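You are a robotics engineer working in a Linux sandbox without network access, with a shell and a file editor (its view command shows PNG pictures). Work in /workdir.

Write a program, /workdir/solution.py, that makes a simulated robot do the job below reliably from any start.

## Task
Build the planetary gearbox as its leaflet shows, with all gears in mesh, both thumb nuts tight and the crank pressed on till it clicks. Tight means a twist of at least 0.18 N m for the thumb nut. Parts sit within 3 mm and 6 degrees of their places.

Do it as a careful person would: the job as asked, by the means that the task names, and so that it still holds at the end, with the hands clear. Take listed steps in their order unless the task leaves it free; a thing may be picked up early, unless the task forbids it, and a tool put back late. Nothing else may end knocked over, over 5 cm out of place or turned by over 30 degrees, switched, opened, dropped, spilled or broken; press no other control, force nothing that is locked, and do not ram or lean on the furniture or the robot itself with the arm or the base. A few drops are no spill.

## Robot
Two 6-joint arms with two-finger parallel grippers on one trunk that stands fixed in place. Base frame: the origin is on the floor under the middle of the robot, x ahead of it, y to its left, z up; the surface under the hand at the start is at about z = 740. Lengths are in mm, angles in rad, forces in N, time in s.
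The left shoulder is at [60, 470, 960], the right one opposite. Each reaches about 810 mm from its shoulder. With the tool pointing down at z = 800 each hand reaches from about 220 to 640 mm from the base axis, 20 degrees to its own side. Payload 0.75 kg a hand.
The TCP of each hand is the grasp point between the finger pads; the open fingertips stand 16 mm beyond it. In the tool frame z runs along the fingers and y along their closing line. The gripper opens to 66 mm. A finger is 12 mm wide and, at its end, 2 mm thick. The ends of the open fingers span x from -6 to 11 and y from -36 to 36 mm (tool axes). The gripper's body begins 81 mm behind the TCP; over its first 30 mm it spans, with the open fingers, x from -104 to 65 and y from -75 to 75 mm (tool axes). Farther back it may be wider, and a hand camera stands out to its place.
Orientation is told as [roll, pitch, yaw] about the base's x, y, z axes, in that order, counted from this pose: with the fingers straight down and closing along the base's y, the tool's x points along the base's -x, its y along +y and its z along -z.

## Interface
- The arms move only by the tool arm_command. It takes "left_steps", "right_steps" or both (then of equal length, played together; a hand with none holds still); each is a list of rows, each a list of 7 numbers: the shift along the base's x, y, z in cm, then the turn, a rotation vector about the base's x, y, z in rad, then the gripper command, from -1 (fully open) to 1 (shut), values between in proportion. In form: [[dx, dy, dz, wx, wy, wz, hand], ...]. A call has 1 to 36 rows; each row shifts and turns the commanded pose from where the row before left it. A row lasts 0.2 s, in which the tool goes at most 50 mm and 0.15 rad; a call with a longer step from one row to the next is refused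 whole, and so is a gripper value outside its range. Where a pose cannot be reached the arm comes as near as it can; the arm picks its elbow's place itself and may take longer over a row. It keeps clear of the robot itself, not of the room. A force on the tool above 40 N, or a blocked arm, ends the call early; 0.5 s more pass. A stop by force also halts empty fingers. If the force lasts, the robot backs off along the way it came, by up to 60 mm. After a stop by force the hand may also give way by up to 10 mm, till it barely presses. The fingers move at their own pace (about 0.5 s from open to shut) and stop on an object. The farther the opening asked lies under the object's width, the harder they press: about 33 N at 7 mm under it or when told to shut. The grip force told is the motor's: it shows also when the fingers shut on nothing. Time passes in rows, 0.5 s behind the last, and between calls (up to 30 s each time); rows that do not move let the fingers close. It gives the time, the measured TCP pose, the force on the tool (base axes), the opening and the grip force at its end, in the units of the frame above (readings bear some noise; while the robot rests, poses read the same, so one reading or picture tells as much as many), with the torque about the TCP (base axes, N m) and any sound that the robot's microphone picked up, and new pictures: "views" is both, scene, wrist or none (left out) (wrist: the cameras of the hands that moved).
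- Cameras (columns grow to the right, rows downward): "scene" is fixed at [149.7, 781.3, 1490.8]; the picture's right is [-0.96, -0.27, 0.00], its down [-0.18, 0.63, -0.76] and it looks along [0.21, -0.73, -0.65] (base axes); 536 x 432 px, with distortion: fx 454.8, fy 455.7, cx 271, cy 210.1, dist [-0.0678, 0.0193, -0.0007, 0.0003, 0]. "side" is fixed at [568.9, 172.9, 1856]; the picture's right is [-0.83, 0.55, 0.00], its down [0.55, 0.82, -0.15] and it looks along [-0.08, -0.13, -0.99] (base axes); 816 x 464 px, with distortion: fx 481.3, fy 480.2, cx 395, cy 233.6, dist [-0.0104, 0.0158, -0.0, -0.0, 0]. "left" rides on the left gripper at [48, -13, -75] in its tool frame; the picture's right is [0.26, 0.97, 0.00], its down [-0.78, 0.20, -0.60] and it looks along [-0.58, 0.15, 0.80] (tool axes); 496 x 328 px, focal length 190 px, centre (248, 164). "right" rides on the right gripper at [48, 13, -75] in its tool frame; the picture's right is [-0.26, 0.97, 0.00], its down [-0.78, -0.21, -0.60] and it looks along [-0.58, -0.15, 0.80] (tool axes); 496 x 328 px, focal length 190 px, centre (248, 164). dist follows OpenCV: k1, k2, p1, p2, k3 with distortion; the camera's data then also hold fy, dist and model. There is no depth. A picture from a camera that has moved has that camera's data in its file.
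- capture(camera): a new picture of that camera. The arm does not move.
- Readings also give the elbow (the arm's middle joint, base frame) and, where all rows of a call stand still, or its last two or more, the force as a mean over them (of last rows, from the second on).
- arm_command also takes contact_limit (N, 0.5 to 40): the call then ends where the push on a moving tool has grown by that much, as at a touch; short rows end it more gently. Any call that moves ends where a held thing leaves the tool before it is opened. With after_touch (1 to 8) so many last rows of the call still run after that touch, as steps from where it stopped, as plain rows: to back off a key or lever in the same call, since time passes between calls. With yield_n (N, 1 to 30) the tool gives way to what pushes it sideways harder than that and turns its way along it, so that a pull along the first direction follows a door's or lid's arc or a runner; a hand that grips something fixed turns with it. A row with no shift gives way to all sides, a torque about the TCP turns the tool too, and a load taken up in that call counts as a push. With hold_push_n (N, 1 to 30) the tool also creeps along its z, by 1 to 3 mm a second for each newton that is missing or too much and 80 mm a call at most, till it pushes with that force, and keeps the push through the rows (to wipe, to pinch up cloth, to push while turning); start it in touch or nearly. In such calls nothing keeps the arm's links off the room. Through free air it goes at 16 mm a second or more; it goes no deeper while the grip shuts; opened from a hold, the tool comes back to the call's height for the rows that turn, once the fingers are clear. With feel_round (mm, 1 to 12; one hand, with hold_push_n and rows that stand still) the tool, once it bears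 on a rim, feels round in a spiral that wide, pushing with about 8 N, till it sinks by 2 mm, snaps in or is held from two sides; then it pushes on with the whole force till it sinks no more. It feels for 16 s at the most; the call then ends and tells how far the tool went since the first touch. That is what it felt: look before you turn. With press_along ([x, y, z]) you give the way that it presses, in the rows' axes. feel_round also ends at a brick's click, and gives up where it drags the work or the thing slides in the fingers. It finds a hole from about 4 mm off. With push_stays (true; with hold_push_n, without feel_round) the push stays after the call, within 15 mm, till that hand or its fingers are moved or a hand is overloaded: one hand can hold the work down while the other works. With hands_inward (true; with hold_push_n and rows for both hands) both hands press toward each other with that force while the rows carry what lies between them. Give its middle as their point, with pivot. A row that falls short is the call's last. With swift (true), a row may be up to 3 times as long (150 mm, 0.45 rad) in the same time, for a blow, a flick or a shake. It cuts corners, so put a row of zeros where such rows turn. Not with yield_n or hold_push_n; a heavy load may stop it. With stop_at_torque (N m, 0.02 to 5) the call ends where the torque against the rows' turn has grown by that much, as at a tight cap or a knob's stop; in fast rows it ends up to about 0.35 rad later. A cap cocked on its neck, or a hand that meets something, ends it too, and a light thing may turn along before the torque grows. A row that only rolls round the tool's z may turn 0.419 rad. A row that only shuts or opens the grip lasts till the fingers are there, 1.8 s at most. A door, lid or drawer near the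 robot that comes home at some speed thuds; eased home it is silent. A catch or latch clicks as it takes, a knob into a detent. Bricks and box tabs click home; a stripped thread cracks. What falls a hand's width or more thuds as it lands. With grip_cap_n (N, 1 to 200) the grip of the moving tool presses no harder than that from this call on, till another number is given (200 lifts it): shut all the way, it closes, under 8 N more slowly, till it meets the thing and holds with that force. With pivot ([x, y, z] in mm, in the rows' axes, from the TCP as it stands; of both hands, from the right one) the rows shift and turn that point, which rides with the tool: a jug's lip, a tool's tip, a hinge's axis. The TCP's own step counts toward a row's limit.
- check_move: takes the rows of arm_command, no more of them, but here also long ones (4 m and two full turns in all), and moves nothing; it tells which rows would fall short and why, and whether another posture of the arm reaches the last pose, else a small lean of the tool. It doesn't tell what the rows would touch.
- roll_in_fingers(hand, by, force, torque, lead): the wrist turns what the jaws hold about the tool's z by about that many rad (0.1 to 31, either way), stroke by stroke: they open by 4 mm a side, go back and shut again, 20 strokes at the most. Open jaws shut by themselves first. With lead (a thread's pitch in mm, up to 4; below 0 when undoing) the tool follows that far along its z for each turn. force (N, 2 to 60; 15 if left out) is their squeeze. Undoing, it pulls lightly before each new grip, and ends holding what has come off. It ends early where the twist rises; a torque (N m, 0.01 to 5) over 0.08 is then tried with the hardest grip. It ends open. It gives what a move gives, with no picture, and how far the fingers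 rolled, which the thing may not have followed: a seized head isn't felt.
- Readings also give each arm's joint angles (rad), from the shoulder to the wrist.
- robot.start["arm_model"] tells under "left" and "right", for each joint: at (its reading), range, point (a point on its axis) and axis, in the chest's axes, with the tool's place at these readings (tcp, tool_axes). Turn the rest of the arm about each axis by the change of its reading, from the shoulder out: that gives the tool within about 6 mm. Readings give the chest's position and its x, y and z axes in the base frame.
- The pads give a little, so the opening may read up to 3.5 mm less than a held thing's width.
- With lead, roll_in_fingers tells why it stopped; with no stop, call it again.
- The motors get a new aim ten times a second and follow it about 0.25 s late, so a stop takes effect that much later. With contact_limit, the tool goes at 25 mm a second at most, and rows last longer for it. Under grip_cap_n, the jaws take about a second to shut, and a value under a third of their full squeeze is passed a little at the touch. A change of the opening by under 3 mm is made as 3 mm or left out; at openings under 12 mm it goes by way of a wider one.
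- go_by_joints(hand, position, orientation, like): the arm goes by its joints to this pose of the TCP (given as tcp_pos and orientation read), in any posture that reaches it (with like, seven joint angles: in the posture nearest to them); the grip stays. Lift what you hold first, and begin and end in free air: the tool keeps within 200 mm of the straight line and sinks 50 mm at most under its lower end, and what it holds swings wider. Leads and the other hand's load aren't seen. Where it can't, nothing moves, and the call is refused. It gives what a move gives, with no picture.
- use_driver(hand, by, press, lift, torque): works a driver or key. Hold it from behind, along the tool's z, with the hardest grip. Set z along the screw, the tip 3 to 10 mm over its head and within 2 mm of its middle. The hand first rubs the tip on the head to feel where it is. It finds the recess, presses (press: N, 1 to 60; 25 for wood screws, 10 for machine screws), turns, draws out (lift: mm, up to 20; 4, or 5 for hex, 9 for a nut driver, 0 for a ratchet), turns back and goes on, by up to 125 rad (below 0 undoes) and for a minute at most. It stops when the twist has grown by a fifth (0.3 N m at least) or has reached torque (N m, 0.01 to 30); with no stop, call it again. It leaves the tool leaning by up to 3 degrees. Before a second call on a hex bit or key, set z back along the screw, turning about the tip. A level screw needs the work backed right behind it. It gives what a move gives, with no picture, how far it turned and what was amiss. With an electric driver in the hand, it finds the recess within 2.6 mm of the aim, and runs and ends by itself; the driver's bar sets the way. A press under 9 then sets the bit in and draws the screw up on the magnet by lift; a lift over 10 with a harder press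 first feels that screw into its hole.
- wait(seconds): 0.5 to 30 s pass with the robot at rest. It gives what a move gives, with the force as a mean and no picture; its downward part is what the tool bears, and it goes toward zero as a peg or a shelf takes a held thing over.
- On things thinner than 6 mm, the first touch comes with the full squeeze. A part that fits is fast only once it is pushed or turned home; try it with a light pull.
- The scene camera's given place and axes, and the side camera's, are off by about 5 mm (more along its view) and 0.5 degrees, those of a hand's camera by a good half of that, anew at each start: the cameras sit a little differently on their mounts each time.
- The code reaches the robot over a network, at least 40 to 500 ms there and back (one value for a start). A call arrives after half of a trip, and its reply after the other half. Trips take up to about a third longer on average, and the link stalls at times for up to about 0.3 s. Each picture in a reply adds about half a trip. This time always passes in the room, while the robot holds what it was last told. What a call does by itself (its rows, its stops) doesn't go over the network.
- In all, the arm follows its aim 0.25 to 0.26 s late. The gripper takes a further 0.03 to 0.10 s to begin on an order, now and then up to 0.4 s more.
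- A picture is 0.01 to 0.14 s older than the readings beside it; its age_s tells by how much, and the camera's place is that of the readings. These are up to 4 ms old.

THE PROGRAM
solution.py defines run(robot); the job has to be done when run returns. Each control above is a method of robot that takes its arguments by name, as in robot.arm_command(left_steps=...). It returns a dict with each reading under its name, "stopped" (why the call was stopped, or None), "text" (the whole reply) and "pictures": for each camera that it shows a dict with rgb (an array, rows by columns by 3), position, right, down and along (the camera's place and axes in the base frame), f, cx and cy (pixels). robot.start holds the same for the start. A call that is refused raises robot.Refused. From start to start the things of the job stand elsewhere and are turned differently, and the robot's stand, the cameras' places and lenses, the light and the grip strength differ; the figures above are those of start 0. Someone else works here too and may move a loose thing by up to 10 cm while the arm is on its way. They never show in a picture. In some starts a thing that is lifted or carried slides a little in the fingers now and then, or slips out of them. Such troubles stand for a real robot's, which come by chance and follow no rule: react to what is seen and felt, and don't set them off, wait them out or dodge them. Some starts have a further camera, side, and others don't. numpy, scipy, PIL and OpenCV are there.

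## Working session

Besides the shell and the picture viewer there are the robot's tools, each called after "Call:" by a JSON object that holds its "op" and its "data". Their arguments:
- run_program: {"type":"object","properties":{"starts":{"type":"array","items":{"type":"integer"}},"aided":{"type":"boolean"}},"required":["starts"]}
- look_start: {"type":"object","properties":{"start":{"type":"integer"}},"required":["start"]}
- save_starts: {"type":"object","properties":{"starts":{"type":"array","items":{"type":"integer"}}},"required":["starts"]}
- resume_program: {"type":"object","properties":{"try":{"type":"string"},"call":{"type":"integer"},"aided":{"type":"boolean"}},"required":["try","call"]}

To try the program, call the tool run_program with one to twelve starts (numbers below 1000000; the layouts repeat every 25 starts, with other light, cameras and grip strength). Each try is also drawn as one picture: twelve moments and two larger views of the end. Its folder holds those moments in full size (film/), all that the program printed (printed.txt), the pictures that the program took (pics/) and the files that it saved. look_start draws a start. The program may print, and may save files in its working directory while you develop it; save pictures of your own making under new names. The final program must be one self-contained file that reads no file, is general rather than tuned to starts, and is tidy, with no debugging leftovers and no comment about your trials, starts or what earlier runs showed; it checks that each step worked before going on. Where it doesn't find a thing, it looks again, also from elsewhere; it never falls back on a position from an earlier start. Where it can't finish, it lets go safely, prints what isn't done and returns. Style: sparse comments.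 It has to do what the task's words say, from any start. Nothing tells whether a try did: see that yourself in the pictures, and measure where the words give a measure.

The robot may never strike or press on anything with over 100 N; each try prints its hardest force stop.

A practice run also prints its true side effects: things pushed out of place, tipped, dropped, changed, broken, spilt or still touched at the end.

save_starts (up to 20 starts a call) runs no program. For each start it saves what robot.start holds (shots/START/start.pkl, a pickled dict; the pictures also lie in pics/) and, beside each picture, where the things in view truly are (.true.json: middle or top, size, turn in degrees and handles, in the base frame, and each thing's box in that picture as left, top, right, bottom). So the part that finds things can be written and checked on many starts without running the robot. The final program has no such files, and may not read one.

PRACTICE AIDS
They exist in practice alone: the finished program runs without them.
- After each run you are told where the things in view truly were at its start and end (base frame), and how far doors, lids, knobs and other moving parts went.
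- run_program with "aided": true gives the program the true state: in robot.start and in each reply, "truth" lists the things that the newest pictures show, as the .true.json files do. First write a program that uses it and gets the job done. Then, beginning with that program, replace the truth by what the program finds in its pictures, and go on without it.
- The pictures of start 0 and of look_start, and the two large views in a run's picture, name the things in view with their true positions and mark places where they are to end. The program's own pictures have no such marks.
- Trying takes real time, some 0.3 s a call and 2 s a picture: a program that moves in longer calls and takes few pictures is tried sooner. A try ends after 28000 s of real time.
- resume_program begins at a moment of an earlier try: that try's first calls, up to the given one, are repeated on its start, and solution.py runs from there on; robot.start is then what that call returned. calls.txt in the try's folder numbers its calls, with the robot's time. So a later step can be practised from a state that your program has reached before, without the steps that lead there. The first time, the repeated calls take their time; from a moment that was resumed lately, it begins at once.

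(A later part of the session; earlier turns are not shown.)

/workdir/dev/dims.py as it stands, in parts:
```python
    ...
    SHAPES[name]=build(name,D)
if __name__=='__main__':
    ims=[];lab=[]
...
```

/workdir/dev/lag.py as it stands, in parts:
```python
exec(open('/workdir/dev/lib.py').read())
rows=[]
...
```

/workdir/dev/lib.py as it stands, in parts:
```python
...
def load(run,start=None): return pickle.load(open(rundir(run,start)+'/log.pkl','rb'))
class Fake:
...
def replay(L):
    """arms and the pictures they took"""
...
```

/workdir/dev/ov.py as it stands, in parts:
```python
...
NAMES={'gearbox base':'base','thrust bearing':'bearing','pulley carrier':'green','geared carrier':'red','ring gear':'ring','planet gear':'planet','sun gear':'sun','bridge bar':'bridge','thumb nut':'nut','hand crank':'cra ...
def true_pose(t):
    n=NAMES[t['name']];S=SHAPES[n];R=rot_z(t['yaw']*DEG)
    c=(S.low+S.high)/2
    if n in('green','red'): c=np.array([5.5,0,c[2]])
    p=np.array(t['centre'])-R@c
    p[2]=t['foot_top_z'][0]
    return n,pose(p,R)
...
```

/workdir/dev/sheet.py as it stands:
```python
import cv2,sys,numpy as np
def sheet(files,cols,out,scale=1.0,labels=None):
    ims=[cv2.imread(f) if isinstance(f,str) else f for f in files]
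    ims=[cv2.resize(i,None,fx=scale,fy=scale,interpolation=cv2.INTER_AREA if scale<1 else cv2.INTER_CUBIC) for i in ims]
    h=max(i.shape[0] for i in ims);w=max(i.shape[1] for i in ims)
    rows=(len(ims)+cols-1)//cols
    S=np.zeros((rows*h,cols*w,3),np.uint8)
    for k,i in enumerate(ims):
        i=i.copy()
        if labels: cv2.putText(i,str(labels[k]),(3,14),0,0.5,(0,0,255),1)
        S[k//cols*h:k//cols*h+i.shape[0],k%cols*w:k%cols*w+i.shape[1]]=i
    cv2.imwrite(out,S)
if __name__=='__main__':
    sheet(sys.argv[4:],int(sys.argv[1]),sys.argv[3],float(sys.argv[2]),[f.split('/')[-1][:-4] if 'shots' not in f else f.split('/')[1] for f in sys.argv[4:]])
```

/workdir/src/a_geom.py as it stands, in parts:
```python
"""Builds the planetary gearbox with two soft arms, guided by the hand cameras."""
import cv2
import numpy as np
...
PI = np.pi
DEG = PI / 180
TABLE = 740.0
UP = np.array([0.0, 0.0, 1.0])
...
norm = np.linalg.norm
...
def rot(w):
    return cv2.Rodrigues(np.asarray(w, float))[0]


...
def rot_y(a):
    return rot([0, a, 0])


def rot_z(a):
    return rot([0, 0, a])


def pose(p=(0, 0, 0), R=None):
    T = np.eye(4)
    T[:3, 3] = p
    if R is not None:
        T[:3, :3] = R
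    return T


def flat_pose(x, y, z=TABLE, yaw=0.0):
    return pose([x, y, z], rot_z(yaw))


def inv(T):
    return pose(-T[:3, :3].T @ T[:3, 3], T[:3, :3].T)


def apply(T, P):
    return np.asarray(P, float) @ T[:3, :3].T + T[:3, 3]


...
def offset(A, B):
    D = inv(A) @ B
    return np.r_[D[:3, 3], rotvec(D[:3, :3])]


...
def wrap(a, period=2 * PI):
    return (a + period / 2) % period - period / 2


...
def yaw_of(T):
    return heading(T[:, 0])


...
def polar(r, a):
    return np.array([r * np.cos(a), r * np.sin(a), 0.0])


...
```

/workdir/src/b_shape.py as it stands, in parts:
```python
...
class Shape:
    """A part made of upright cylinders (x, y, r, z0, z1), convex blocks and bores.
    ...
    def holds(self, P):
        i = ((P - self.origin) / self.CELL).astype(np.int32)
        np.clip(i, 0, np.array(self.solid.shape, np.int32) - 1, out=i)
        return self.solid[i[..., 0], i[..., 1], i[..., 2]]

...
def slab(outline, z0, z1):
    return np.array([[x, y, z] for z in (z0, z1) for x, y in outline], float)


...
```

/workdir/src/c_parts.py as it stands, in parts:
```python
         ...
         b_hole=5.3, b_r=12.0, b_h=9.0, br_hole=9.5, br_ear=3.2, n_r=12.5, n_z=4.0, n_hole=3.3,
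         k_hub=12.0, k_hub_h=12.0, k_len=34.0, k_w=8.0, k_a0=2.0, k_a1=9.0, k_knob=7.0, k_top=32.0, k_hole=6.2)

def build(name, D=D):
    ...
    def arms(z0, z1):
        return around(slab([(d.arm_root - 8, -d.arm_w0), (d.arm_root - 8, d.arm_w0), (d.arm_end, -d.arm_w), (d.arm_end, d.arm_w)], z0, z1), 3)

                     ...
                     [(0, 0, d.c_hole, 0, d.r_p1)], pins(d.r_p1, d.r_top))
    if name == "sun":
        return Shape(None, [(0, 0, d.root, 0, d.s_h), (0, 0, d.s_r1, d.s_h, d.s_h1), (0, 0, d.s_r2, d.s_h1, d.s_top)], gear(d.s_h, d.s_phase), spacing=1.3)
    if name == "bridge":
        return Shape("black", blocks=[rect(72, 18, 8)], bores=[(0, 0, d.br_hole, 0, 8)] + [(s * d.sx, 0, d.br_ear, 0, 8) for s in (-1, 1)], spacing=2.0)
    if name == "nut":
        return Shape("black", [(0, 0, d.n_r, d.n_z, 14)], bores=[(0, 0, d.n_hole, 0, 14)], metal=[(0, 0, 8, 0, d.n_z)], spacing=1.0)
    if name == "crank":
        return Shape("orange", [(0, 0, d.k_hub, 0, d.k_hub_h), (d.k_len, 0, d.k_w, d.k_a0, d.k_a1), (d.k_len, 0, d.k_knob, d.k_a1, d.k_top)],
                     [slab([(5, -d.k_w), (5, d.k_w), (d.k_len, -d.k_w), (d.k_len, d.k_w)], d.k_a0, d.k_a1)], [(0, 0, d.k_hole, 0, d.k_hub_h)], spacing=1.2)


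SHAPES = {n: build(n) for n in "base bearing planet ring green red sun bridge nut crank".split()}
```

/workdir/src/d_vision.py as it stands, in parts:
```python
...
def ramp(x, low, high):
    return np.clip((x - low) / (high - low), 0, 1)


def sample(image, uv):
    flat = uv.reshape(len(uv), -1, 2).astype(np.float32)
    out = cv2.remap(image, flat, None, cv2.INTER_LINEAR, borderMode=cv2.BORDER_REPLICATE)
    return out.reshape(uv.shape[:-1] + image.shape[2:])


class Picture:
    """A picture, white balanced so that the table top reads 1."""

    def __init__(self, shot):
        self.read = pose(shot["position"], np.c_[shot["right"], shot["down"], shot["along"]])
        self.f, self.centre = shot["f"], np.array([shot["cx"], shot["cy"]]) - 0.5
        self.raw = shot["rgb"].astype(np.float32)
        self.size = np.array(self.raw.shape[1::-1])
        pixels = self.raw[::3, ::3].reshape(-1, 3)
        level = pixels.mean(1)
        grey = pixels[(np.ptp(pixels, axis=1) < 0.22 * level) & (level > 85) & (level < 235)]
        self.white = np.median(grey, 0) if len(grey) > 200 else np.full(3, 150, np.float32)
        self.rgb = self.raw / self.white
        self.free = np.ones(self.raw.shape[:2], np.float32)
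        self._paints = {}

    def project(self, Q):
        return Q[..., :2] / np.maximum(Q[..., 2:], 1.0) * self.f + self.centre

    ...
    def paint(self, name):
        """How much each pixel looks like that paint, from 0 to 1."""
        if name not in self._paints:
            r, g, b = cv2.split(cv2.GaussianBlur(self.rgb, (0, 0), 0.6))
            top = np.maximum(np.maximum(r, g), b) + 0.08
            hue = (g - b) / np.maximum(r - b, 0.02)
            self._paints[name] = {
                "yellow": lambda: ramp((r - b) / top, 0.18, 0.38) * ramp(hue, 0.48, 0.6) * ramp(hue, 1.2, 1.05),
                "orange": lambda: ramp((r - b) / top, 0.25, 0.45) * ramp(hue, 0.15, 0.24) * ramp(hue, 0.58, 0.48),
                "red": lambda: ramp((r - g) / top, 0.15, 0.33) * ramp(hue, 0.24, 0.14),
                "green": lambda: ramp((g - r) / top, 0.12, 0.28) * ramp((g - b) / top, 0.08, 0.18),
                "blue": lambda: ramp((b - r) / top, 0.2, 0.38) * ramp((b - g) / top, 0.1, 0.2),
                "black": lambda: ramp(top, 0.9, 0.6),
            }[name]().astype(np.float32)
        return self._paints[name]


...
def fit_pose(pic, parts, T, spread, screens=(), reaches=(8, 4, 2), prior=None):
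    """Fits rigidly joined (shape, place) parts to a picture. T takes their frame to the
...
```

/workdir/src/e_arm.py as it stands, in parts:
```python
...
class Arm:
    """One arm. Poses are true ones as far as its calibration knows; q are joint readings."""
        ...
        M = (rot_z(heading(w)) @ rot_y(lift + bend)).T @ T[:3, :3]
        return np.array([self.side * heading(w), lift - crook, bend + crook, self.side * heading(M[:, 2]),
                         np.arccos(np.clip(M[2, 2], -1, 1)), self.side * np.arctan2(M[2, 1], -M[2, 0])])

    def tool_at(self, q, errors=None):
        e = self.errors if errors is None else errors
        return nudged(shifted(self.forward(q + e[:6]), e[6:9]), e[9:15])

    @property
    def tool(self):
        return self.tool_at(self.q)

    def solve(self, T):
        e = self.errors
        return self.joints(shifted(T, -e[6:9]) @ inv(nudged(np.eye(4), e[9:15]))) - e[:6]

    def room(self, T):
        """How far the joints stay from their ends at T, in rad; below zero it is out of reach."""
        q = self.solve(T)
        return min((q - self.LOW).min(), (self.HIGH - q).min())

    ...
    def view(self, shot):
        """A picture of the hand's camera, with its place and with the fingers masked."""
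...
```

View /workdir/dev/v/a.png

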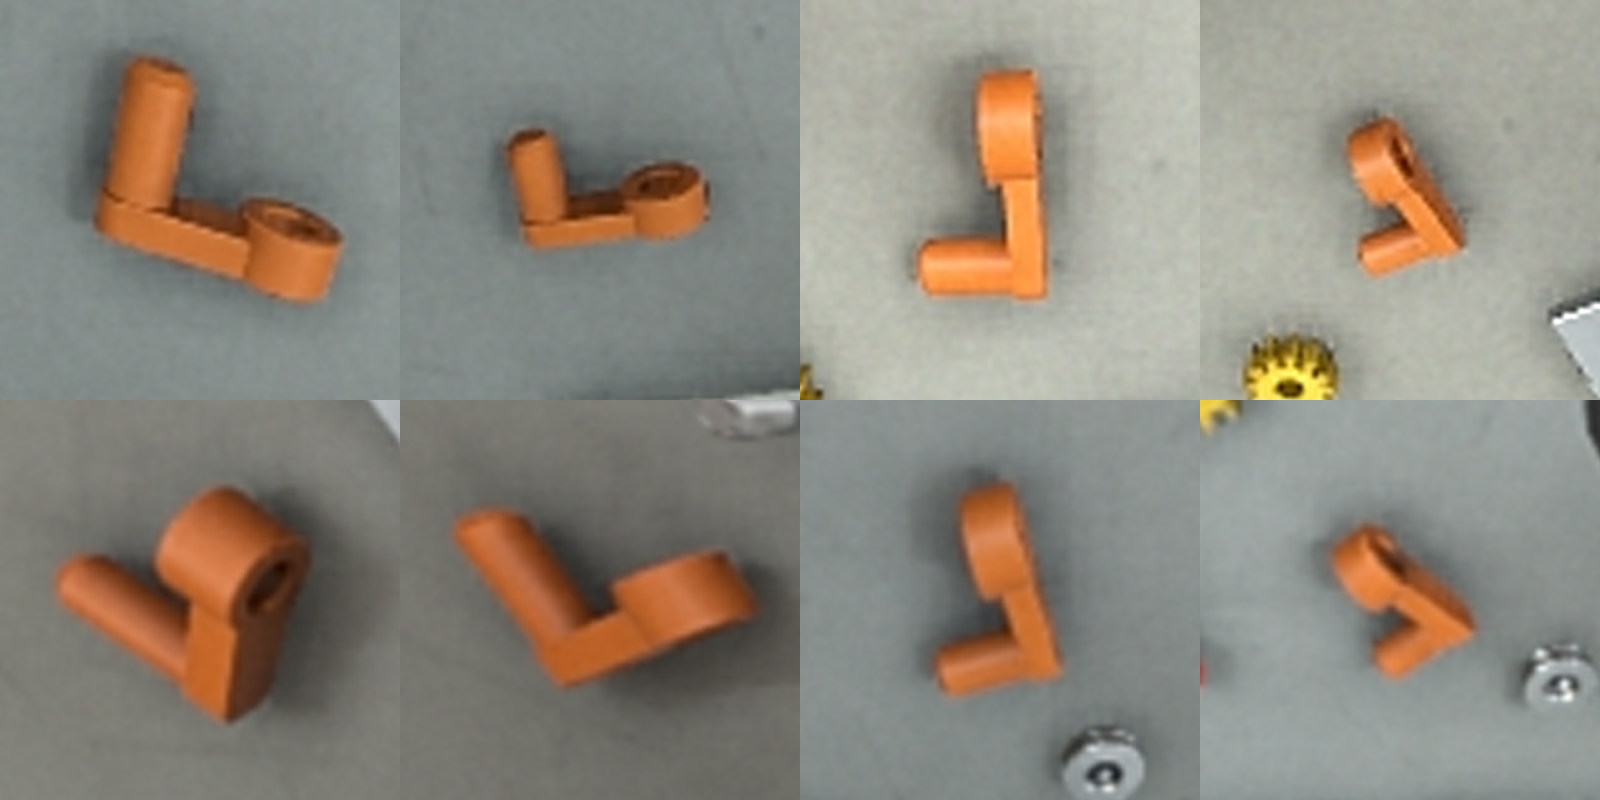

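```bash
cd /workdir; python3 - <<'E'
s=open('src/c_parts.py').read()
s=s.replace("k_hub=12.0, k_hub_h=12.0, k_len=34.0, k_w=8.0, k_a0=2.0, k_a1=9.0, k_knob=7.0, k_top=32.0, k_hole=6.2)","k_hub=12.0, k_hub_h=14.0, k_len=35.5, k_w=7.0, k_end=42.0, k_a1=8.0, k_knob=6.2, k_top=31.0, k_hole=6.2)")
a=s.index('        return Shape("orange"');b=s.index("\n\nSHAPES")
s=s[:a]+'''        return Shape("orange", [(0, 0, d.k_hub, 0, d.k_hub_h), (d.k_len, 0, d.k_knob, d.k_a1, d.k_top)],
                     [slab([(8, -d.k_w), (8, d.k_w), (d.k_end, -d.k_w), (d.k_end, d.k_w)], 0, d.k_a1)], [(0, 0, d.k_hole, 0, d.k_hub_h)], spacing=1.2)
'''+s[b:]
s+='''
PERIOD = dict(base=PI, bearing=0, planet=PI / 6, ring=PI, green=2 * PI / 3, red=2 * PI / 3, sun=PI / 6, bridge=PI, nut=0, crank=2 * PI)
COUNT = dict(base=1, bearing=1, planet=6, ring=2, green=1, red=1, sun=1, bridge=1, nut=2, crank=1)
# How the parts can lie on the table: upright, but the crank also on either side.
RESTS = {name: [np.eye(4)] for name in SHAPES}
RESTS["crank"] += [pose([0, 0, 12], rot_y(6.8 * DEG) @ rot([side * 92 * DEG, 0, 0])) for side in (-1, 1)]
'''
open('src/c_parts.py','w').write(s)
s=open('src/d_vision.py').read()
s=s.replace('''                "black": lambda: ramp(top, 0.9, 0.6),
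''','''                "black": lambda: ramp(top, 0.9, 0.6),
                "paper": lambda: ramp(np.minimum(np.minimum(r, g), b), 1.1, 1.25),
                "busy": lambda: cv2.dilate(ramp(norm(slopes(g), axis=2), 0.02, 0.06), np.ones((3, 3))),
''')
s=s.replace('''class Picture:''','''def slopes(image):
    return np.dstack([cv2.Sobel(image, cv2.CV_32F, 1, 0), cv2.Sobel(image, cv2.CV_32F, 0, 1)]) / 8


class Picture:''')
s=s.replace('''        self.read = pose(shot''','''        self.arm = self.q = None
        self.read = pose(shot''')
s=s.replace('''    def project(self, Q):''','''    @property
    def eye(self):
        return self.arm.eye(self.q)

    def project(self, Q):''')
open('src/d_vision.py','w').write(s)
E
cat > src/f_find.py <<'E'


# ---------------------------------------------------------------- finding things

AREA = np.array([[200.0, -700.0], [840.0, 620.0]])
GRID = 2.0


def top_view(pic, image, height, box):
    """The image laid on a level plane, with x down the rows, and where that is valid."""
    x, y = (np.arange(a, b, GRID) for a, b in box.T)
    P = np.dstack([*np.meshgrid(x, y, indexing="ij"), np.full((len(x), len(y)), TABLE + height)])
    eye = pic.eye
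    Q = apply(inv(eye), P)
    uv = pic.project(Q)
    steep = eye[2, 3] - P[..., 2] > 0.5 * norm(Q, axis=2)
    valid = (steep & (Q[..., 2] > 20) & pic.inside(uv)) * (sample(pic.free, uv) > 0.9)
    return sample(image, uv), valid.astype(np.float32)


def correlate(image, kernel):
    return cv2.filter2D(image, -1, kernel.astype(np.float32), borderType=cv2.BORDER_CONSTANT)


def mean_under(image, valid, kernel, least):
    seen = correlate(valid, kernel)
    return np.where(seen > least * kernel.sum(), correlate(image * valid, kernel) / np.maximum(seen, 1e-3), np.nan)


def grid_round(radius, yaw):
    steps = np.arange(-int(radius / GRID), int(radius / GRID) + 1) * GRID
    return np.dstack([*np.meshgrid(steps, steps, indexing="ij"), np.zeros((len(steps),) * 2)]) @ rot_z(yaw)


@functools.lru_cache(None)
def stencil(name, rest, yaw):
    """Masks of a part from above, and of the table round it."""
    shape = SHAPES[name]
    flat = grid_round(norm(np.maximum(-shape.low, shape.high)[:2]) + 22, yaw)
    inside = np.any([shape.holds(apply(inv(RESTS[name][rest]), flat + z * UP)) for z in range(2, 30, 2)], 0)
    away = cv2.distanceTransform((~inside).astype(np.uint8), cv2.DIST_L2, 3) * GRID
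    return inside, (away > 7) & (away < 16)


def plate_scores(pic, box):
    """How well the picture's edges follow the base plate's outline, for each yaw."""
    grey, valid = top_view(pic, pic.rgb.mean(2), 5, box)
    valid = cv2.erode(valid, np.ones((3, 3)))
    dy, dx = cv2.split(slopes(cv2.GaussianBlur(grey, (0, 0), 0.7)))
    edge = ((dx + 1j * dy) ** 2 / (dx ** 2 + dy ** 2 + 0.012 ** 2)) * valid
    for yaw in np.arange(0, PI, 7.5 * DEG):
        x, y, _ = np.abs(grid_round(100, yaw)).transpose(2, 0, 1)
        ends, sides = (np.abs(x - 78) < 5) & (y < 52), (np.abs(y - 55) < 5) & (x < 75)
        seen, whole = correlate(valid, ends | sides), (ends | sides).sum()
        along = correlate((edge * np.exp(-2j * yaw)).real.astype(np.float32), 1.0 * ends - sides)
        yield 0, yaw, 2.2 * along / np.maximum(seen, 0.7 * whole)


def stencil_scores(pic, name, box):
    paint = pic.paint(SHAPES[name].paint or "busy")
    image, valid = top_view(pic, paint, min(0.6 * SHAPES[name].high[2], 14), box)
    if (image * valid).sum() > 30:
        yaws = np.arange(0, PERIOD[name], 12 * DEG) if PERIOD[name] > 1 else [0.0]
        for rest, yaw in itertools.product(range(len(RESTS[name])), yaws):
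            inside, outside = stencil(name, rest, yaw)
            yield rest, yaw, mean_under(image, valid, inside, 0.5) - 1.3 * mean_under(image, valid, outside, 0.35)


def candidates(pic, name, box):
    """Rough poses at which the picture may show such a part."""
    best = None
    for rest, yaw, score in plate_scores(pic, box) if name == "base" else stencil_scores(pic, name, box):
        layer = np.dstack([np.nan_to_num(score), np.full(score.shape, rest), np.full(score.shape, yaw)])
        best = layer if best is None else np.where(layer[..., :1] > best[..., :1], layer, best)
    for _ in range(0 if best is None else COUNT[name] + 2):
        i, j = np.unravel_index(best[..., 0].argmax(), best.shape[:2])
        score, rest, yaw = best[i, j]
        if score < 0.35:
            break
        yield flat_pose(*(box[0] + GRID * np.array([i, j])), yaw=yaw), int(rest)
        best[max(i - 11, 0):i + 12, max(j - 11, 0):j + 12, 0] = 0


class Sighting:
    """A part on the table in one picture; the fit is that of its footing, a level frame."""

    def __init__(self, pic, name, rest, fit):
        self.arm, self.q, self.name, self.rest, self.fit = pic.arm, pic.q, name, rest, fit
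        self.weight = (fit.score - 0.2) * min(1.0, 200 / norm(fit.T[:3, 3]))

    @property
    def T(self):
        return self.arm.eye(self.q) @ self.fit.T

    @property
    def spot(self):
        """Where the line of sight meets the table."""
        eye, p = self.arm.eye(self.q)[:3, 3], self.T[:3, 3]
        return (eye + (p - eye) * (eye[2] - TABLE) / (eye[2] - p[2]))[:2]


def sight(pic, name, footing, rest, doubt, reaches=(7, 4, 2), screens=()):
    """The best fit of a part near that footing; doubt is that of its height, in mm."""
    parts, back = [(SHAPES[name], RESTS[name][rest])], inv(pic.eye)
    spread = [20, 20, doubt, doubt * 0.006, doubt * 0.006, 0.3]
    turns = (0, -0.17, 0.17) if PERIOD[name] == PI / 6 else (0,)
    screens = [(shape, back @ T) for shape, T in screens]
    fits = [fit_pose(pic, parts, back @ footing @ pose(R=rot_z(a)), spread, screens, reaches) for a in turns]
    return Sighting(pic, name, rest, max(fits, key=lambda fit: fit.score))


def on_paper(pic, T):
    rim = apply(inv(pic.eye), T[:3, 3] + [polar(34, a) for a in np.arange(0, 2 * PI, 0.3)])
    return sample(pic.paint("paper"), pic.project(rim)[None]).mean() > 0.55


def detect(pic, names, doubt, near=None, within=320.0):
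    centre = pic.eye[:2, 3] if near is None else near[:2]
    box = np.clip([centre - within, centre + within], *AREA)
    for name in names:
        for footing, rest in candidates(pic, name, box):
            if name == "base" or not on_paper(pic, footing):
                seen = sight(pic, name, footing, rest, doubt)
                if seen.fit.score > 0.3 and seen.fit.count > 0.1 * len(SHAPES[name].edges) ** 0.9:
                    yield seen


def gather(sightings, gate):
    """Groups sightings by part, the best supported group first."""
    groups = []
    for seen in sorted(sightings, key=lambda s: -s.weight):
        spot = seen.spot
        for group, centre in groups:
            if group[0].name == seen.name and norm(spot - centre) < gate:
                group.append(seen)
                break
        else:
            groups.append(([seen], spot))
    return sorted((group for group, _ in groups), key=lambda group: -sum(s.weight for s in group))


def calibrate(arms, groups, rounds=4):
    """Finds the arms' errors from groups of sightings of parts that stood still. Gives their footings."""
    m = len(Arm.DOUBT)
    places = np.array([[*g[0].spot, yaw_of(g[0].T)] for g in groups])
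    for k in range(rounds):
        size = m * len(arms) + places.size
        H = np.diag(np.r_[np.tile(Arm.DOUBT, len(arms)), np.tile([100, 100, 1.0], len(groups))] ** -2.0)
        b = -H @ np.r_[np.concatenate([arm.errors for arm in arms]), np.zeros(places.size)]
        for i, group in enumerate(groups):
            for seen in (s for s in group if s.rest == group[0].rest):
                arm, T = seen.arm, seen.T
                twist = wrap(yaw_of(T) - places[i, 2], PERIOD[seen.name] or 1e-9)
                r = offset(flat_pose(*places[i, :2], yaw=yaw_of(T) - twist), T)
                J = np.zeros((6, size))
                first = m * arms.index(arm)
                for j, step in enumerate(np.diag(Arm.DOUBT * 1e-3)):
                    J[:, first + j] = offset(T, arm.eye(seen.q, arm.errors + step) @ seen.fit.T) / step[j]
                first = m * len(arms) + 3 * i
                J[:3, first:first + 2], J[5, first + 2] = -T[:2, :3].T, -1
                local = np.r_[np.full(3, 0.6 + 0.004 * norm(seen.fit.T[:3, 3])), np.full(3, 0.4 * DEG)]
                W = np.linalg.inv(np.linalg.inv(seen.fit.info * 40 / seen.fit.count + 1e-6 * np.eye(6)) + np.diag(local ** 2))
                W /= 1 + (r @ W @ r) / (12 * 4 ** max(rounds - 2 - k, 0))
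                H += J.T @ W @ J
                b -= J.T @ W @ r
        step = np.linalg.solve(H, b)
        for a, arm in enumerate(arms):
            arm.errors = arm.errors + step[m * a:m * a + m]
        places += step[m * len(arms):].reshape(-1, 3)
    return [flat_pose(x, y, yaw=yaw) for x, y, yaw in places]
E
sed -i 's/^import cv2$/import functools\nimport itertools\n\nimport cv2/; /^from scipy.optimize/d' src/a_geom.py
cat > dev/det.py <<'E'
exec(open('/workdir/dev/lib.py').read())
def truths(L):
    T={}
    for e in L:
        for t in (e.get('reply') or {}).get('truth') or []:
            if t['name'] in NAMES: T[(t['name'],tuple(t['centre']))]=t
    return [(NAMES[t['name']],true_pose(t)[1] if t['tilt']<10 else pose(t['centre'])) for t in T.values()]
def analyse(run,s,verbose=True):
    L=load(run,s);arms,pics=replay(L);A=list(arms.values());t0=time.time()
    S=[x for p in pics for x in detect(p,SHAPES,10)];t1=time.time()
    for gate in(35,18):
        G=gather(S,gate);left=dict(COUNT);use=[]
        for g in G:
            if left[g[0].name]>0: left[g[0].name]-=1;use.append(g)
        F=calibrate(A,use)
    print('start',s,len(S),'t',round(t1-t0,1),round(time.time()-t1,1))
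    for a in A: print(a.name,a.errors[:6]/DEG,a.errors[6:12],a.errors[12:]/DEG)
    TT=truths(L)
    for g in gather(S,14):
        n=g[0].name;p=g[0].spot
        for u,f in zip(use,F):
            if g[0] in u: p=f[:2,3]
        d=min([(norm(T[:2,3]-p),m,T[:2,3]) for m,T in TT],key=lambda t:t[0])
        if verbose: print(f"  {n:8}{g[0].rest} n={len(g)} w={sum(x.weight for x in g):.2f} best={max(x.fit.score for x in g):.2f} cnt={g[0].fit.count:4} at {p.round()} {'OK ' if d[1]==n and d[0]<25 else d[1] if d[0]<90 else '-'} {p-d[2] if d[0]<90 else ''}")
    return arms,pics,S
if __name__=='__main__':
    for s in sys.argv[2:]: analyse(sys.argv[1],s)
E
python3 dev/det.py 9 1
```

```text
start 1 257 t 63.7 1.8
left [-0.18 -0.04  0.31  0.5   0.42  1.05] [-0.18  1.37  1.78  0.57 -0.08 -0.13] [ 0.08 -0.06 -0.03]
right [ 0.67  0.06 -0.18 -1.98  1.42 -2.25] [ 0.18 -1.37  0.04 -0.09  0.63 -0.22] [-0.1   0.24 -0.06]
  nut     0 n=6 w=2.07 best=0.87 cnt= 143 at [559. 326.] OK  [-2.1  1.7]
  base    0 n=7 w=2.03 best=0.82 cnt= 314 at [512. -28.] OK  [-1.58  0.79]
  planet  0 n=5 w=1.77 best=0.78 cnt= 264 at [ 667. -297.] OK  [-3.35 -0.2 ]
  nut     0 n=5 w=1.72 best=0.84 cnt= 102 at [474. 328.] OK  [-2.95  1.88]
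  planet  0 n=5 w=1.61 best=0.75 cnt= 140 at [ 629. -234.] OK  [-3.   -0.11]
  planet  0 n=5 w=1.53 best=0.79 cnt= 259 at [ 497. -205.] OK  [-3.62 -0.49]
  planet  0 n=5 w=1.53 best=0.78 cnt= 182 at [ 572. -318.] OK  [-2.83  0.26]
  green   0 n=4 w=1.23 best=0.69 cnt= 247 at [ 627. -483.] OK  [-2.41 -0.12]
  red     0 n=6 w=1.14 best=0.65 cnt= 325 at [335. 107.] OK  [-1.25  2.07]
  crank   2 n=3 w=1.12 best=0.71 cnt=  70 at [ 396. -164.] crank [-24.56   7.03]
  planet  0 n=3 w=1.08 best=0.73 cnt= 269 at [ 426. -321.] OK  [-2.91 -0.67]
  ring    0 n=3 w=1.02 best=0.73 cnt= 581 at [583. 154.] OK  [-2.82  1.88]
  bearing 0 n=4 w=1.02 best=0.69 cnt= 159 at [651. -61.] OK  [-1.11 -0.03]
  planet  0 n=3 w=1.01 best=0.79 cnt= 259 at [ 292. -230.] OK  [-3.74 -0.79]
  sun     0 n=5 w=0.93 best=0.59 cnt= 110 at [ 425. -329.] planet [-3.62 -8.89]
  sun     0 n=5 w=0.91 best=0.56 cnt= 303 at [ 665. -302.] planet [-4.86 -5.29]
  sun     0 n=4 w=0.88 best=0.68 cnt= 234 at [ 499. -208.] planet [-2.17 -3.36]
  ring    0 n=3 w=0.87 best=0.74 cnt= 476 at [346. 233.] OK  [-3.27  1.48]
  bearing 0 n=3 w=0.83 best=0.70 cnt= 158 at [475. 327.] nut [-2.46  1.18]
  bearing 0 n=3 w=0.81 best=0.79 cnt= 159 at [563. 324.] nut [1.91 0.27]
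  sun     0 n=3 w=0.72 best=0.55 cnt= 254 at [ 629. -236.] planet [-3.07 -2.32]
  sun     0 n=6 w=0.72 best=0.52 cnt= 323 at [562. 324.] nut [ 0.84 -0.08]
  bearing 0 n=3 w=0.69 best=0.74 cnt=  76 at [ 433. -325.] planet [ 3.54 -4.54]
  nut     0 n=5 w=0.63 best=0.51 cnt= 160 at [ 747. -128.] - 
  sun     0 n=5 w=0.62 best=0.54 cnt= 313 at [477. 327.] nut [0.38 1.06]
  sun     0 n=3 w=0.60 best=0.66 cnt= 206 at [ 296. -234.] planet [-0.28 -4.89]
  bridge  0 n=2 w=0.59 best=0.61 cnt= 293 at [323.  12.] OK  [-2.26  1.55]
  bearing 0 n=2 w=0.55 best=0.80 cnt=  42 at [ 671. -302.] planet [ 0.94 -4.58]
  sun     0 n=2 w=0.52 best=0.73 cnt= 233 at [ 301. -168.] OK  [-1.54 -1.12]
  bearing 0 n=2 w=0.49 best=0.53 cnt= 161 at [ 634. -237.] planet [ 1.89 -3.2 ]
  base    0 n=1 w=0.45 best=0.87 cnt=  77 at [ 182. -278.] - 
  bearing 0 n=2 w=0.43 best=0.67 cnt= 142 at [ 573. -314.] planet [-2.46  4.41]
  bearing 0 n=3 w=0.40 best=0.46 cnt= 158 at [ 650. -518.] green [ 20.53 -34.68]
  bearing 0 n=2 w=0.39 best=0.52 cnt= 161 at [ 293. -240.] planet [ -3.35 -10.89]
  base    0 n=2 w=0.36 best=0.51 cnt= 521 at [ 769. -123.] - 
  base    0 n=2 w=0.33 best=0.64 cnt= 197 at [321.  41.] bridge [-4.27 31.25]
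  bridge  0 n=2 w=0.32 best=0.49 cnt= 186 at [351.  12.] bridge [26.46  1.85]
  bearing 0 n=2 w=0.32 best=0.46 cnt= 159 at [366.  84.] red [ 29.34 -20.35]
  crank   0 n=2 w=0.31 best=0.43 cnt= 282 at [ 428. -160.] OK  [ 6.68 10.65]
  bridge  0 n=2 w=0.29 best=0.50 cnt= 300 at [750. -80.] - 
  nut     0 n=2 w=0.29 best=0.59 cnt=  69 at [ 621. -470.] green [-8.69 13.52]
  nut     0 n=1 w=0.27 best=0.53 cnt=  28 at [ 225. -137.] sun [-78.28  29.51]
  bearing 0 n=1 w=0.27 best=0.57 cnt=  80 at [402. 244.] ring [53.27 11.99]
  nut     0 n=1 w=0.27 best=0.54 cnt=  39 at [ 225. -105.] - 
  base    0 n=2 w=0.26 best=0.52 cnt= 512 at [ 736. -104.] - 
  crank   1 n=1 w=0.26 best=0.54 cnt= 127 at [ 441. -163.] OK  [20.42  7.53]
  bridge  0 n=1 w=0.26 best=0.58 cnt= 115 at [ 219. -284.] - 
  bridge  0 n=1 w=0.26 best=0.60 cnt= 105 at [ 219. -260.] planet [-76.72 -30.86]
  base    0 n=2 w=0.24 best=0.43 cnt= 253 at [779. -47.] - 
  sun     0 n=2 w=0.24 best=0.46 cnt= 263 at [ 306. -155.] OK  [ 3.05 12.44]
  bearing 0 n=1 w=0.24 best=0.55 cnt= 160 at [ 399. -173.] crank [-22.14  -1.5 ]
  sun     0 n=2 w=0.23 best=0.43 cnt= 315 at [648. -65.] bearing [-3.6  -4.07]
  base    0 n=2 w=0.23 best=0.41 cnt= 391 at [751. -64.] - 
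  bearing 0 n=1 w=0.23 best=0.53 cnt= 161 at [ 569. -327.] planet [-6.48 -9.02]
  base    0 n=2 w=0.22 best=0.36 cnt= 338 at [319. -28.] bridge [ -5.95 -37.56]
  crank   1 n=1 w=0.22 best=0.47 cnt=  99 at [ 406. -190.] OK  [-14.71 -19.47]
  nut     0 n=2 w=0.21 best=0.40 cnt=  68 at [ 660. -307.] planet [-10.28 -10.04]
  bearing 0 n=1 w=0.21 best=0.58 cnt= 155 at [ 300. -178.] sun [ -3.34 -10.76]
  bearing 0 n=1 w=0.21 best=0.58 cnt=  93 at [ 668. -286.] planet [-1.63 10.87]
  sun     0 n=1 w=0.21 best=0.52 cnt= 290 at [ 568. -323.] planet [-7.36 -4.94]
  bearing 0 n=1 w=0.20 best=0.50 cnt=  74 at [767. 195.] - 
  nut     0 n=1 w=0.20 best=0.58 cnt=  47 at [ 523. -162.] planet [22.31 43.37]
  bridge  0 n=1 w=0.20 best=0.46 cnt= 208 at [274.   9.] bridge [-51.36  -0.94]
  nut     0 n=1 w=0.19 best=0.48 cnt=  67 at [402. 241.] ring [53.15  9.13]
  bridge  0 n=1 w=0.18 best=0.46 cnt= 118 at [ 219. -301.] - 
  nut     0 n=1 w=0.17 best=0.45 cnt=  98 at [379.  22.] bridge [53.59 12.02]
  bridge  0 n=1 w=0.17 best=0.58 cnt= 170 at [ 670. -465.] green [40.85 18.15]
  nut     0 n=1 w=0.17 best=0.43 cnt=  77 at [ 224. -308.] - 
  nut     0 n=1 w=0.16 best=0.47 cnt= 112 at [646. -66.] bearing [-6.32 -5.36]
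  sun     0 n=1 w=0.16 best=0.50 cnt= 124 at [810. -11.] - 
  crank   0 n=2 w=0.16 best=0.39 cnt= 200 at [751. -85.] - 
  nut     0 n=1 w=0.15 best=0.50 cnt=  55 at [710. 380.] - 
  sun     0 n=1 w=0.15 best=0.49 cnt= 302 at [ 665. -302.] planet [-4.86 -5.29]
  sun     0 n=2 w=0.15 best=0.36 cnt= 280 at [642. 386.] - 
  nut     0 n=1 w=0.15 best=0.44 cnt=  68 at [ 224. -223.] planet [-71.61   5.66]
  bridge  0 n=1 w=0.15 best=0.39 cnt= 223 at [255.   8.] bridge [-69.82  -1.95]
  bearing 0 n=1 w=0.14 best=0.48 cnt= 156 at [ 690. -180.] planet [58.31 53.94]
  nut     0 n=1 w=0.14 best=0.37 cnt=  40 at [225.  59.] - 
  sun     0 n=2 w=0.14 best=0.34 cnt= 304 at [791. 385.] - 
  planet  0 n=1 w=0.14 best=0.52 cnt= 218 at [ 790. -441.] - 
  planet  0 n=1 w=0.13 best=0.53 cnt= 218 at [ 826. -441.] - 
  base    0 n=1 w=0.13 best=0.35 cnt= 241 at [463.  77.] - 
  bearing 0 n=1 w=0.13 best=0.48 cnt= 125 at [731. 213.] - 
  base    0 n=2 w=0.13 best=0.34 cnt= 331 at [749. 172.] - 
  planet  0 n=1 w=0.13 best=0.52 cnt= 209 at [ 422. -442.] - 
  nut     0 n=1 w=0.13 best=0.39 cnt= 124 at [747.   7.] - 
  nut     0 n=1 w=0.13 best=0.46 cnt= 165 at [807.  -8.] - 
  bridge  0 n=2 w=0.12 best=0.35 cnt= 150 at [ 702. -123.] bearing [ 49.85 -62.23]
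  bearing 0 n=1 w=0.12 best=0.39 cnt= 154 at [786. 377.] - 
  planet  0 n=1 w=0.12 best=0.51 cnt= 254 at [ 630. -442.] green [ 0.61 41.14]
  bearing 0 n=1 w=0.12 best=0.40 cnt= 158 at [ 461. -107.] crank [40.5  64.21]
  base    0 n=1 w=0.12 best=0.39 cnt= 357 at [780. 213.] - 
  nut     0 n=1 w=0.12 best=0.39 cnt= 146 at [362. 274.] ring [12.63 41.87]
  sun     0 n=1 w=0.11 best=0.36 cnt= 111 at [ 577. -312.] planet [1.68 6.45]
  crank   2 n=1 w=0.11 best=0.40 cnt= 210 at [ 736. -108.] - 
  nut     0 n=1 w=0.11 best=0.40 cnt=  77 at [776. -60.] - 
  nut     0 n=1 w=0.11 best=0.40 cnt= 159 at [ 297. -234.] planet [ 1.32 -5.33]
  sun     0 n=1 w=0.11 best=0.36 cnt= 153 at [400. 242.] ring [51.03  9.98]
  nut     0 n=1 w=0.11 best=0.34 cnt=  85 at [ 224. -339.] - 
  nut     0 n=1 w=0.11 best=0.40 cnt=  77 at [764. -32.] - 
  nut     0 n=1 w=0.10 best=0.36 cnt= 150 at [344. 191.] ring [ -5.33 -40.8 ]
  base    0 n=1 w=0.10 best=0.34 cnt= 507 at [777. 103.] - 
  base    0 n=1 w=0.10 best=0.40 cnt= 543 at [791. 186.] - 
  planet  0 n=1 w=0.10 best=0.43 cnt= 230 at [ 448. -442.] - 
  sun     0 n=1 w=0.10 best=0.42 cnt= 298 at [ 649. -307.] planet [-21.25 -10.32]
  bridge  0 n=1 w=0.09 best=0.32 cnt= 323 at [374.  14.] bridge [48.79  4.23]
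  nut     0 n=1 w=0.09 best=0.32 cnt= 143 at [ 421. -314.] planet [-8.45  5.88]
  bearing 0 n=1 w=0.09 best=0.35 cnt= 154 at [814. 377.] - 
  sun     0 n=1 w=0.09 best=0.39 cnt= 277 at [ 558. -303.] planet [-16.84  14.55]
  crank   0 n=1 w=0.09 best=0.33 cnt= 169 at [ 446. -181.] crank [ 25.45 -10.5 ]
  bearing 0 n=1 w=0.08 best=0.37 cnt= 131 at [ 499. -186.] planet [-1.84 18.75]
  nut     0 n=1 w=0.08 best=0.35 cnt= 166 at [ 567. -322.] planet [-8.14 -3.81]
  bearing 0 n=1 w=0.08 best=0.34 cnt= 127 at [707. 368.] - 
  base    0 n=1 w=0.08 best=0.33 cnt= 269 at [361. 221.] ring [ 12.23 -10.7 ]
  base    0 n=1 w=0.08 best=0.30 cnt= 395 at [316. 316.] ring [-32.51  83.69]
  sun     0 n=1 w=0.08 best=0.31 cnt= 180 at [496.  26.] base [-18.08  55.07]
  planet  0 n=1 w=0.08 best=0.39 cnt= 269 at [784. -63.] - 
  base    0 n=1 w=0.08 best=0.32 cnt= 327 at [634. 297.] nut [ 72.76 -27.31]
  sun     0 n=1 w=0.08 best=0.34 cnt= 308 at [818. 386.] - 
  bearing 0 n=1 w=0.08 best=0.32 cnt= 158 at [362.  -9.] bridge [ 36.98 -19.21]
  nut     0 n=1 w=0.08 best=0.34 cnt= 104 at [621. 136.] ring [ 35.36 -16.37]
  sun     0 n=1 w=0.07 best=0.34 cnt= 309 at [755. 368.] - 
  bearing 0 n=1 w=0.07 best=0.31 cnt= 161 at [499. 376.] nut [21.77 49.99]
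  nut     0 n=1 w=0.07 best=0.33 cnt= 168 at [316. 117.] red [-20.66  12.26]
  nut     0 n=1 w=0.07 best=0.32 cnt= 162 at [ 440. -677.] - 
  base    0 n=1 w=0.07 best=0.34 cnt= 270 at [ 490. -726.] - 
  bridge  0 n=1 w=0.07 best=0.36 cnt= 275 at [ 756. -138.] - 
  nut     0 n=1 w=0.07 best=0.33 cnt= 166 at [340.  84.] red [  3.3  -20.21]
  sun     0 n=1 w=0.07 best=0.30 cnt= 174 at [644. -47.] bearing [-7.71 14.14]
  nut     0 n=1 w=0.07 best=0.30 cnt= 119 at [329. 196.] ring [-19.53 -35.78]
  sun     0 n=1 w=0.06 best=0.34 cnt= 161 at [736. 200.] - 
  nut     0 n=1 w=0.06 best=0.35 cnt= 167 at [580.  96.] ring [ -5.81 -56.01]
  nut     0 n=1 w=0.06 best=0.35 cnt= 171 at [ 622. -247.] planet [ -9.92 -13.01]
  base    0 n=1 w=0.06 best=0.30 cnt= 326 at [542. 308.] nut [-18.75 -16.34]
  bearing 0 n=1 w=0.06 best=0.32 cnt= 155 at [400. 368.] nut [-76.84  42.06]
  nut     0 n=1 w=0.06 best=0.30 cnt=  79 at [788. -82.] - 
  nut     0 n=1 w=0.06 best=0.33 cnt= 168 at [753.  35.] - 
  bridge  0 n=1 w=0.06 best=0.30 cnt= 202 at [ 465. -691.] - 
  bridge  0 n=1 w=0.06 best=0.30 cnt= 321 at [ 492. -691.] - 
  nut     0 n=1 w=0.05 best=0.32 cnt= 169 at [744. -97.] - 
  bridge  0 n=1 w=0.05 best=0.32 cnt= 161 at [548. 100.] ring [-38.07 -51.99]
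  nut     0 n=1 w=0.05 best=0.31 cnt= 138 at [543. 123.] ring [-42.72 -29.19]
  bridge  0 n=1 w=0.05 best=0.30 cnt= 233 at [ 637. -468.] green [ 8.09 15.26]
  sun     0 n=1 w=0.05 best=0.30 cnt= 275 at [563.   4.] base [48.75 32.69]
```

```bash
cd /workdir; python3 - <<'E'
exec(open('/workdir/dev/lib.py').read())
rows={n:[] for n in('sun','bearing','nut')};stats={n:[] for n in rows}
for s in range(40):
    r=pickle.load(open(f'shots/{s}/start.pkl','rb'))
    for h in('left','right'):
        a=Arm(Fake(r),h);p=a.view(r['pictures'][h])
        for t in json.load(open(f'shots/{s}/pics/000_{h}.true.json'))['things']:
            n=NAMES.get(t['name'])
            if n in rows and 'box' in t:
                b=np.array(t['box']);c=(b[:2]+b[2:])/2;w=max(b[2:]-b[:2])
                if p.inside(c,10) and p.free[int(c[1]),int(c[0])]>0 and w>14:
                    k=45/w;M=np.array([[k,0,40-k*c[0]],[0,k,40-k*c[1]]]);rows[n].append(cv2.warpAffine(np.clip(p.rgb[:,:,::-1]*150,0,255).astype(np.uint8),M,(80,80),flags=cv2.INTER_CUBIC))
ims=[]
for n in rows: print(n,len(rows[n]));ims+=(rows[n]+[np.zeros((80,80,3),np.uint8)]*40)[:36 if n!='nut' else 18]
sheet(ims,18,'dev/v/a.png',1.1)
E
```

```text
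sun 44
bearing 17
nut 20
```

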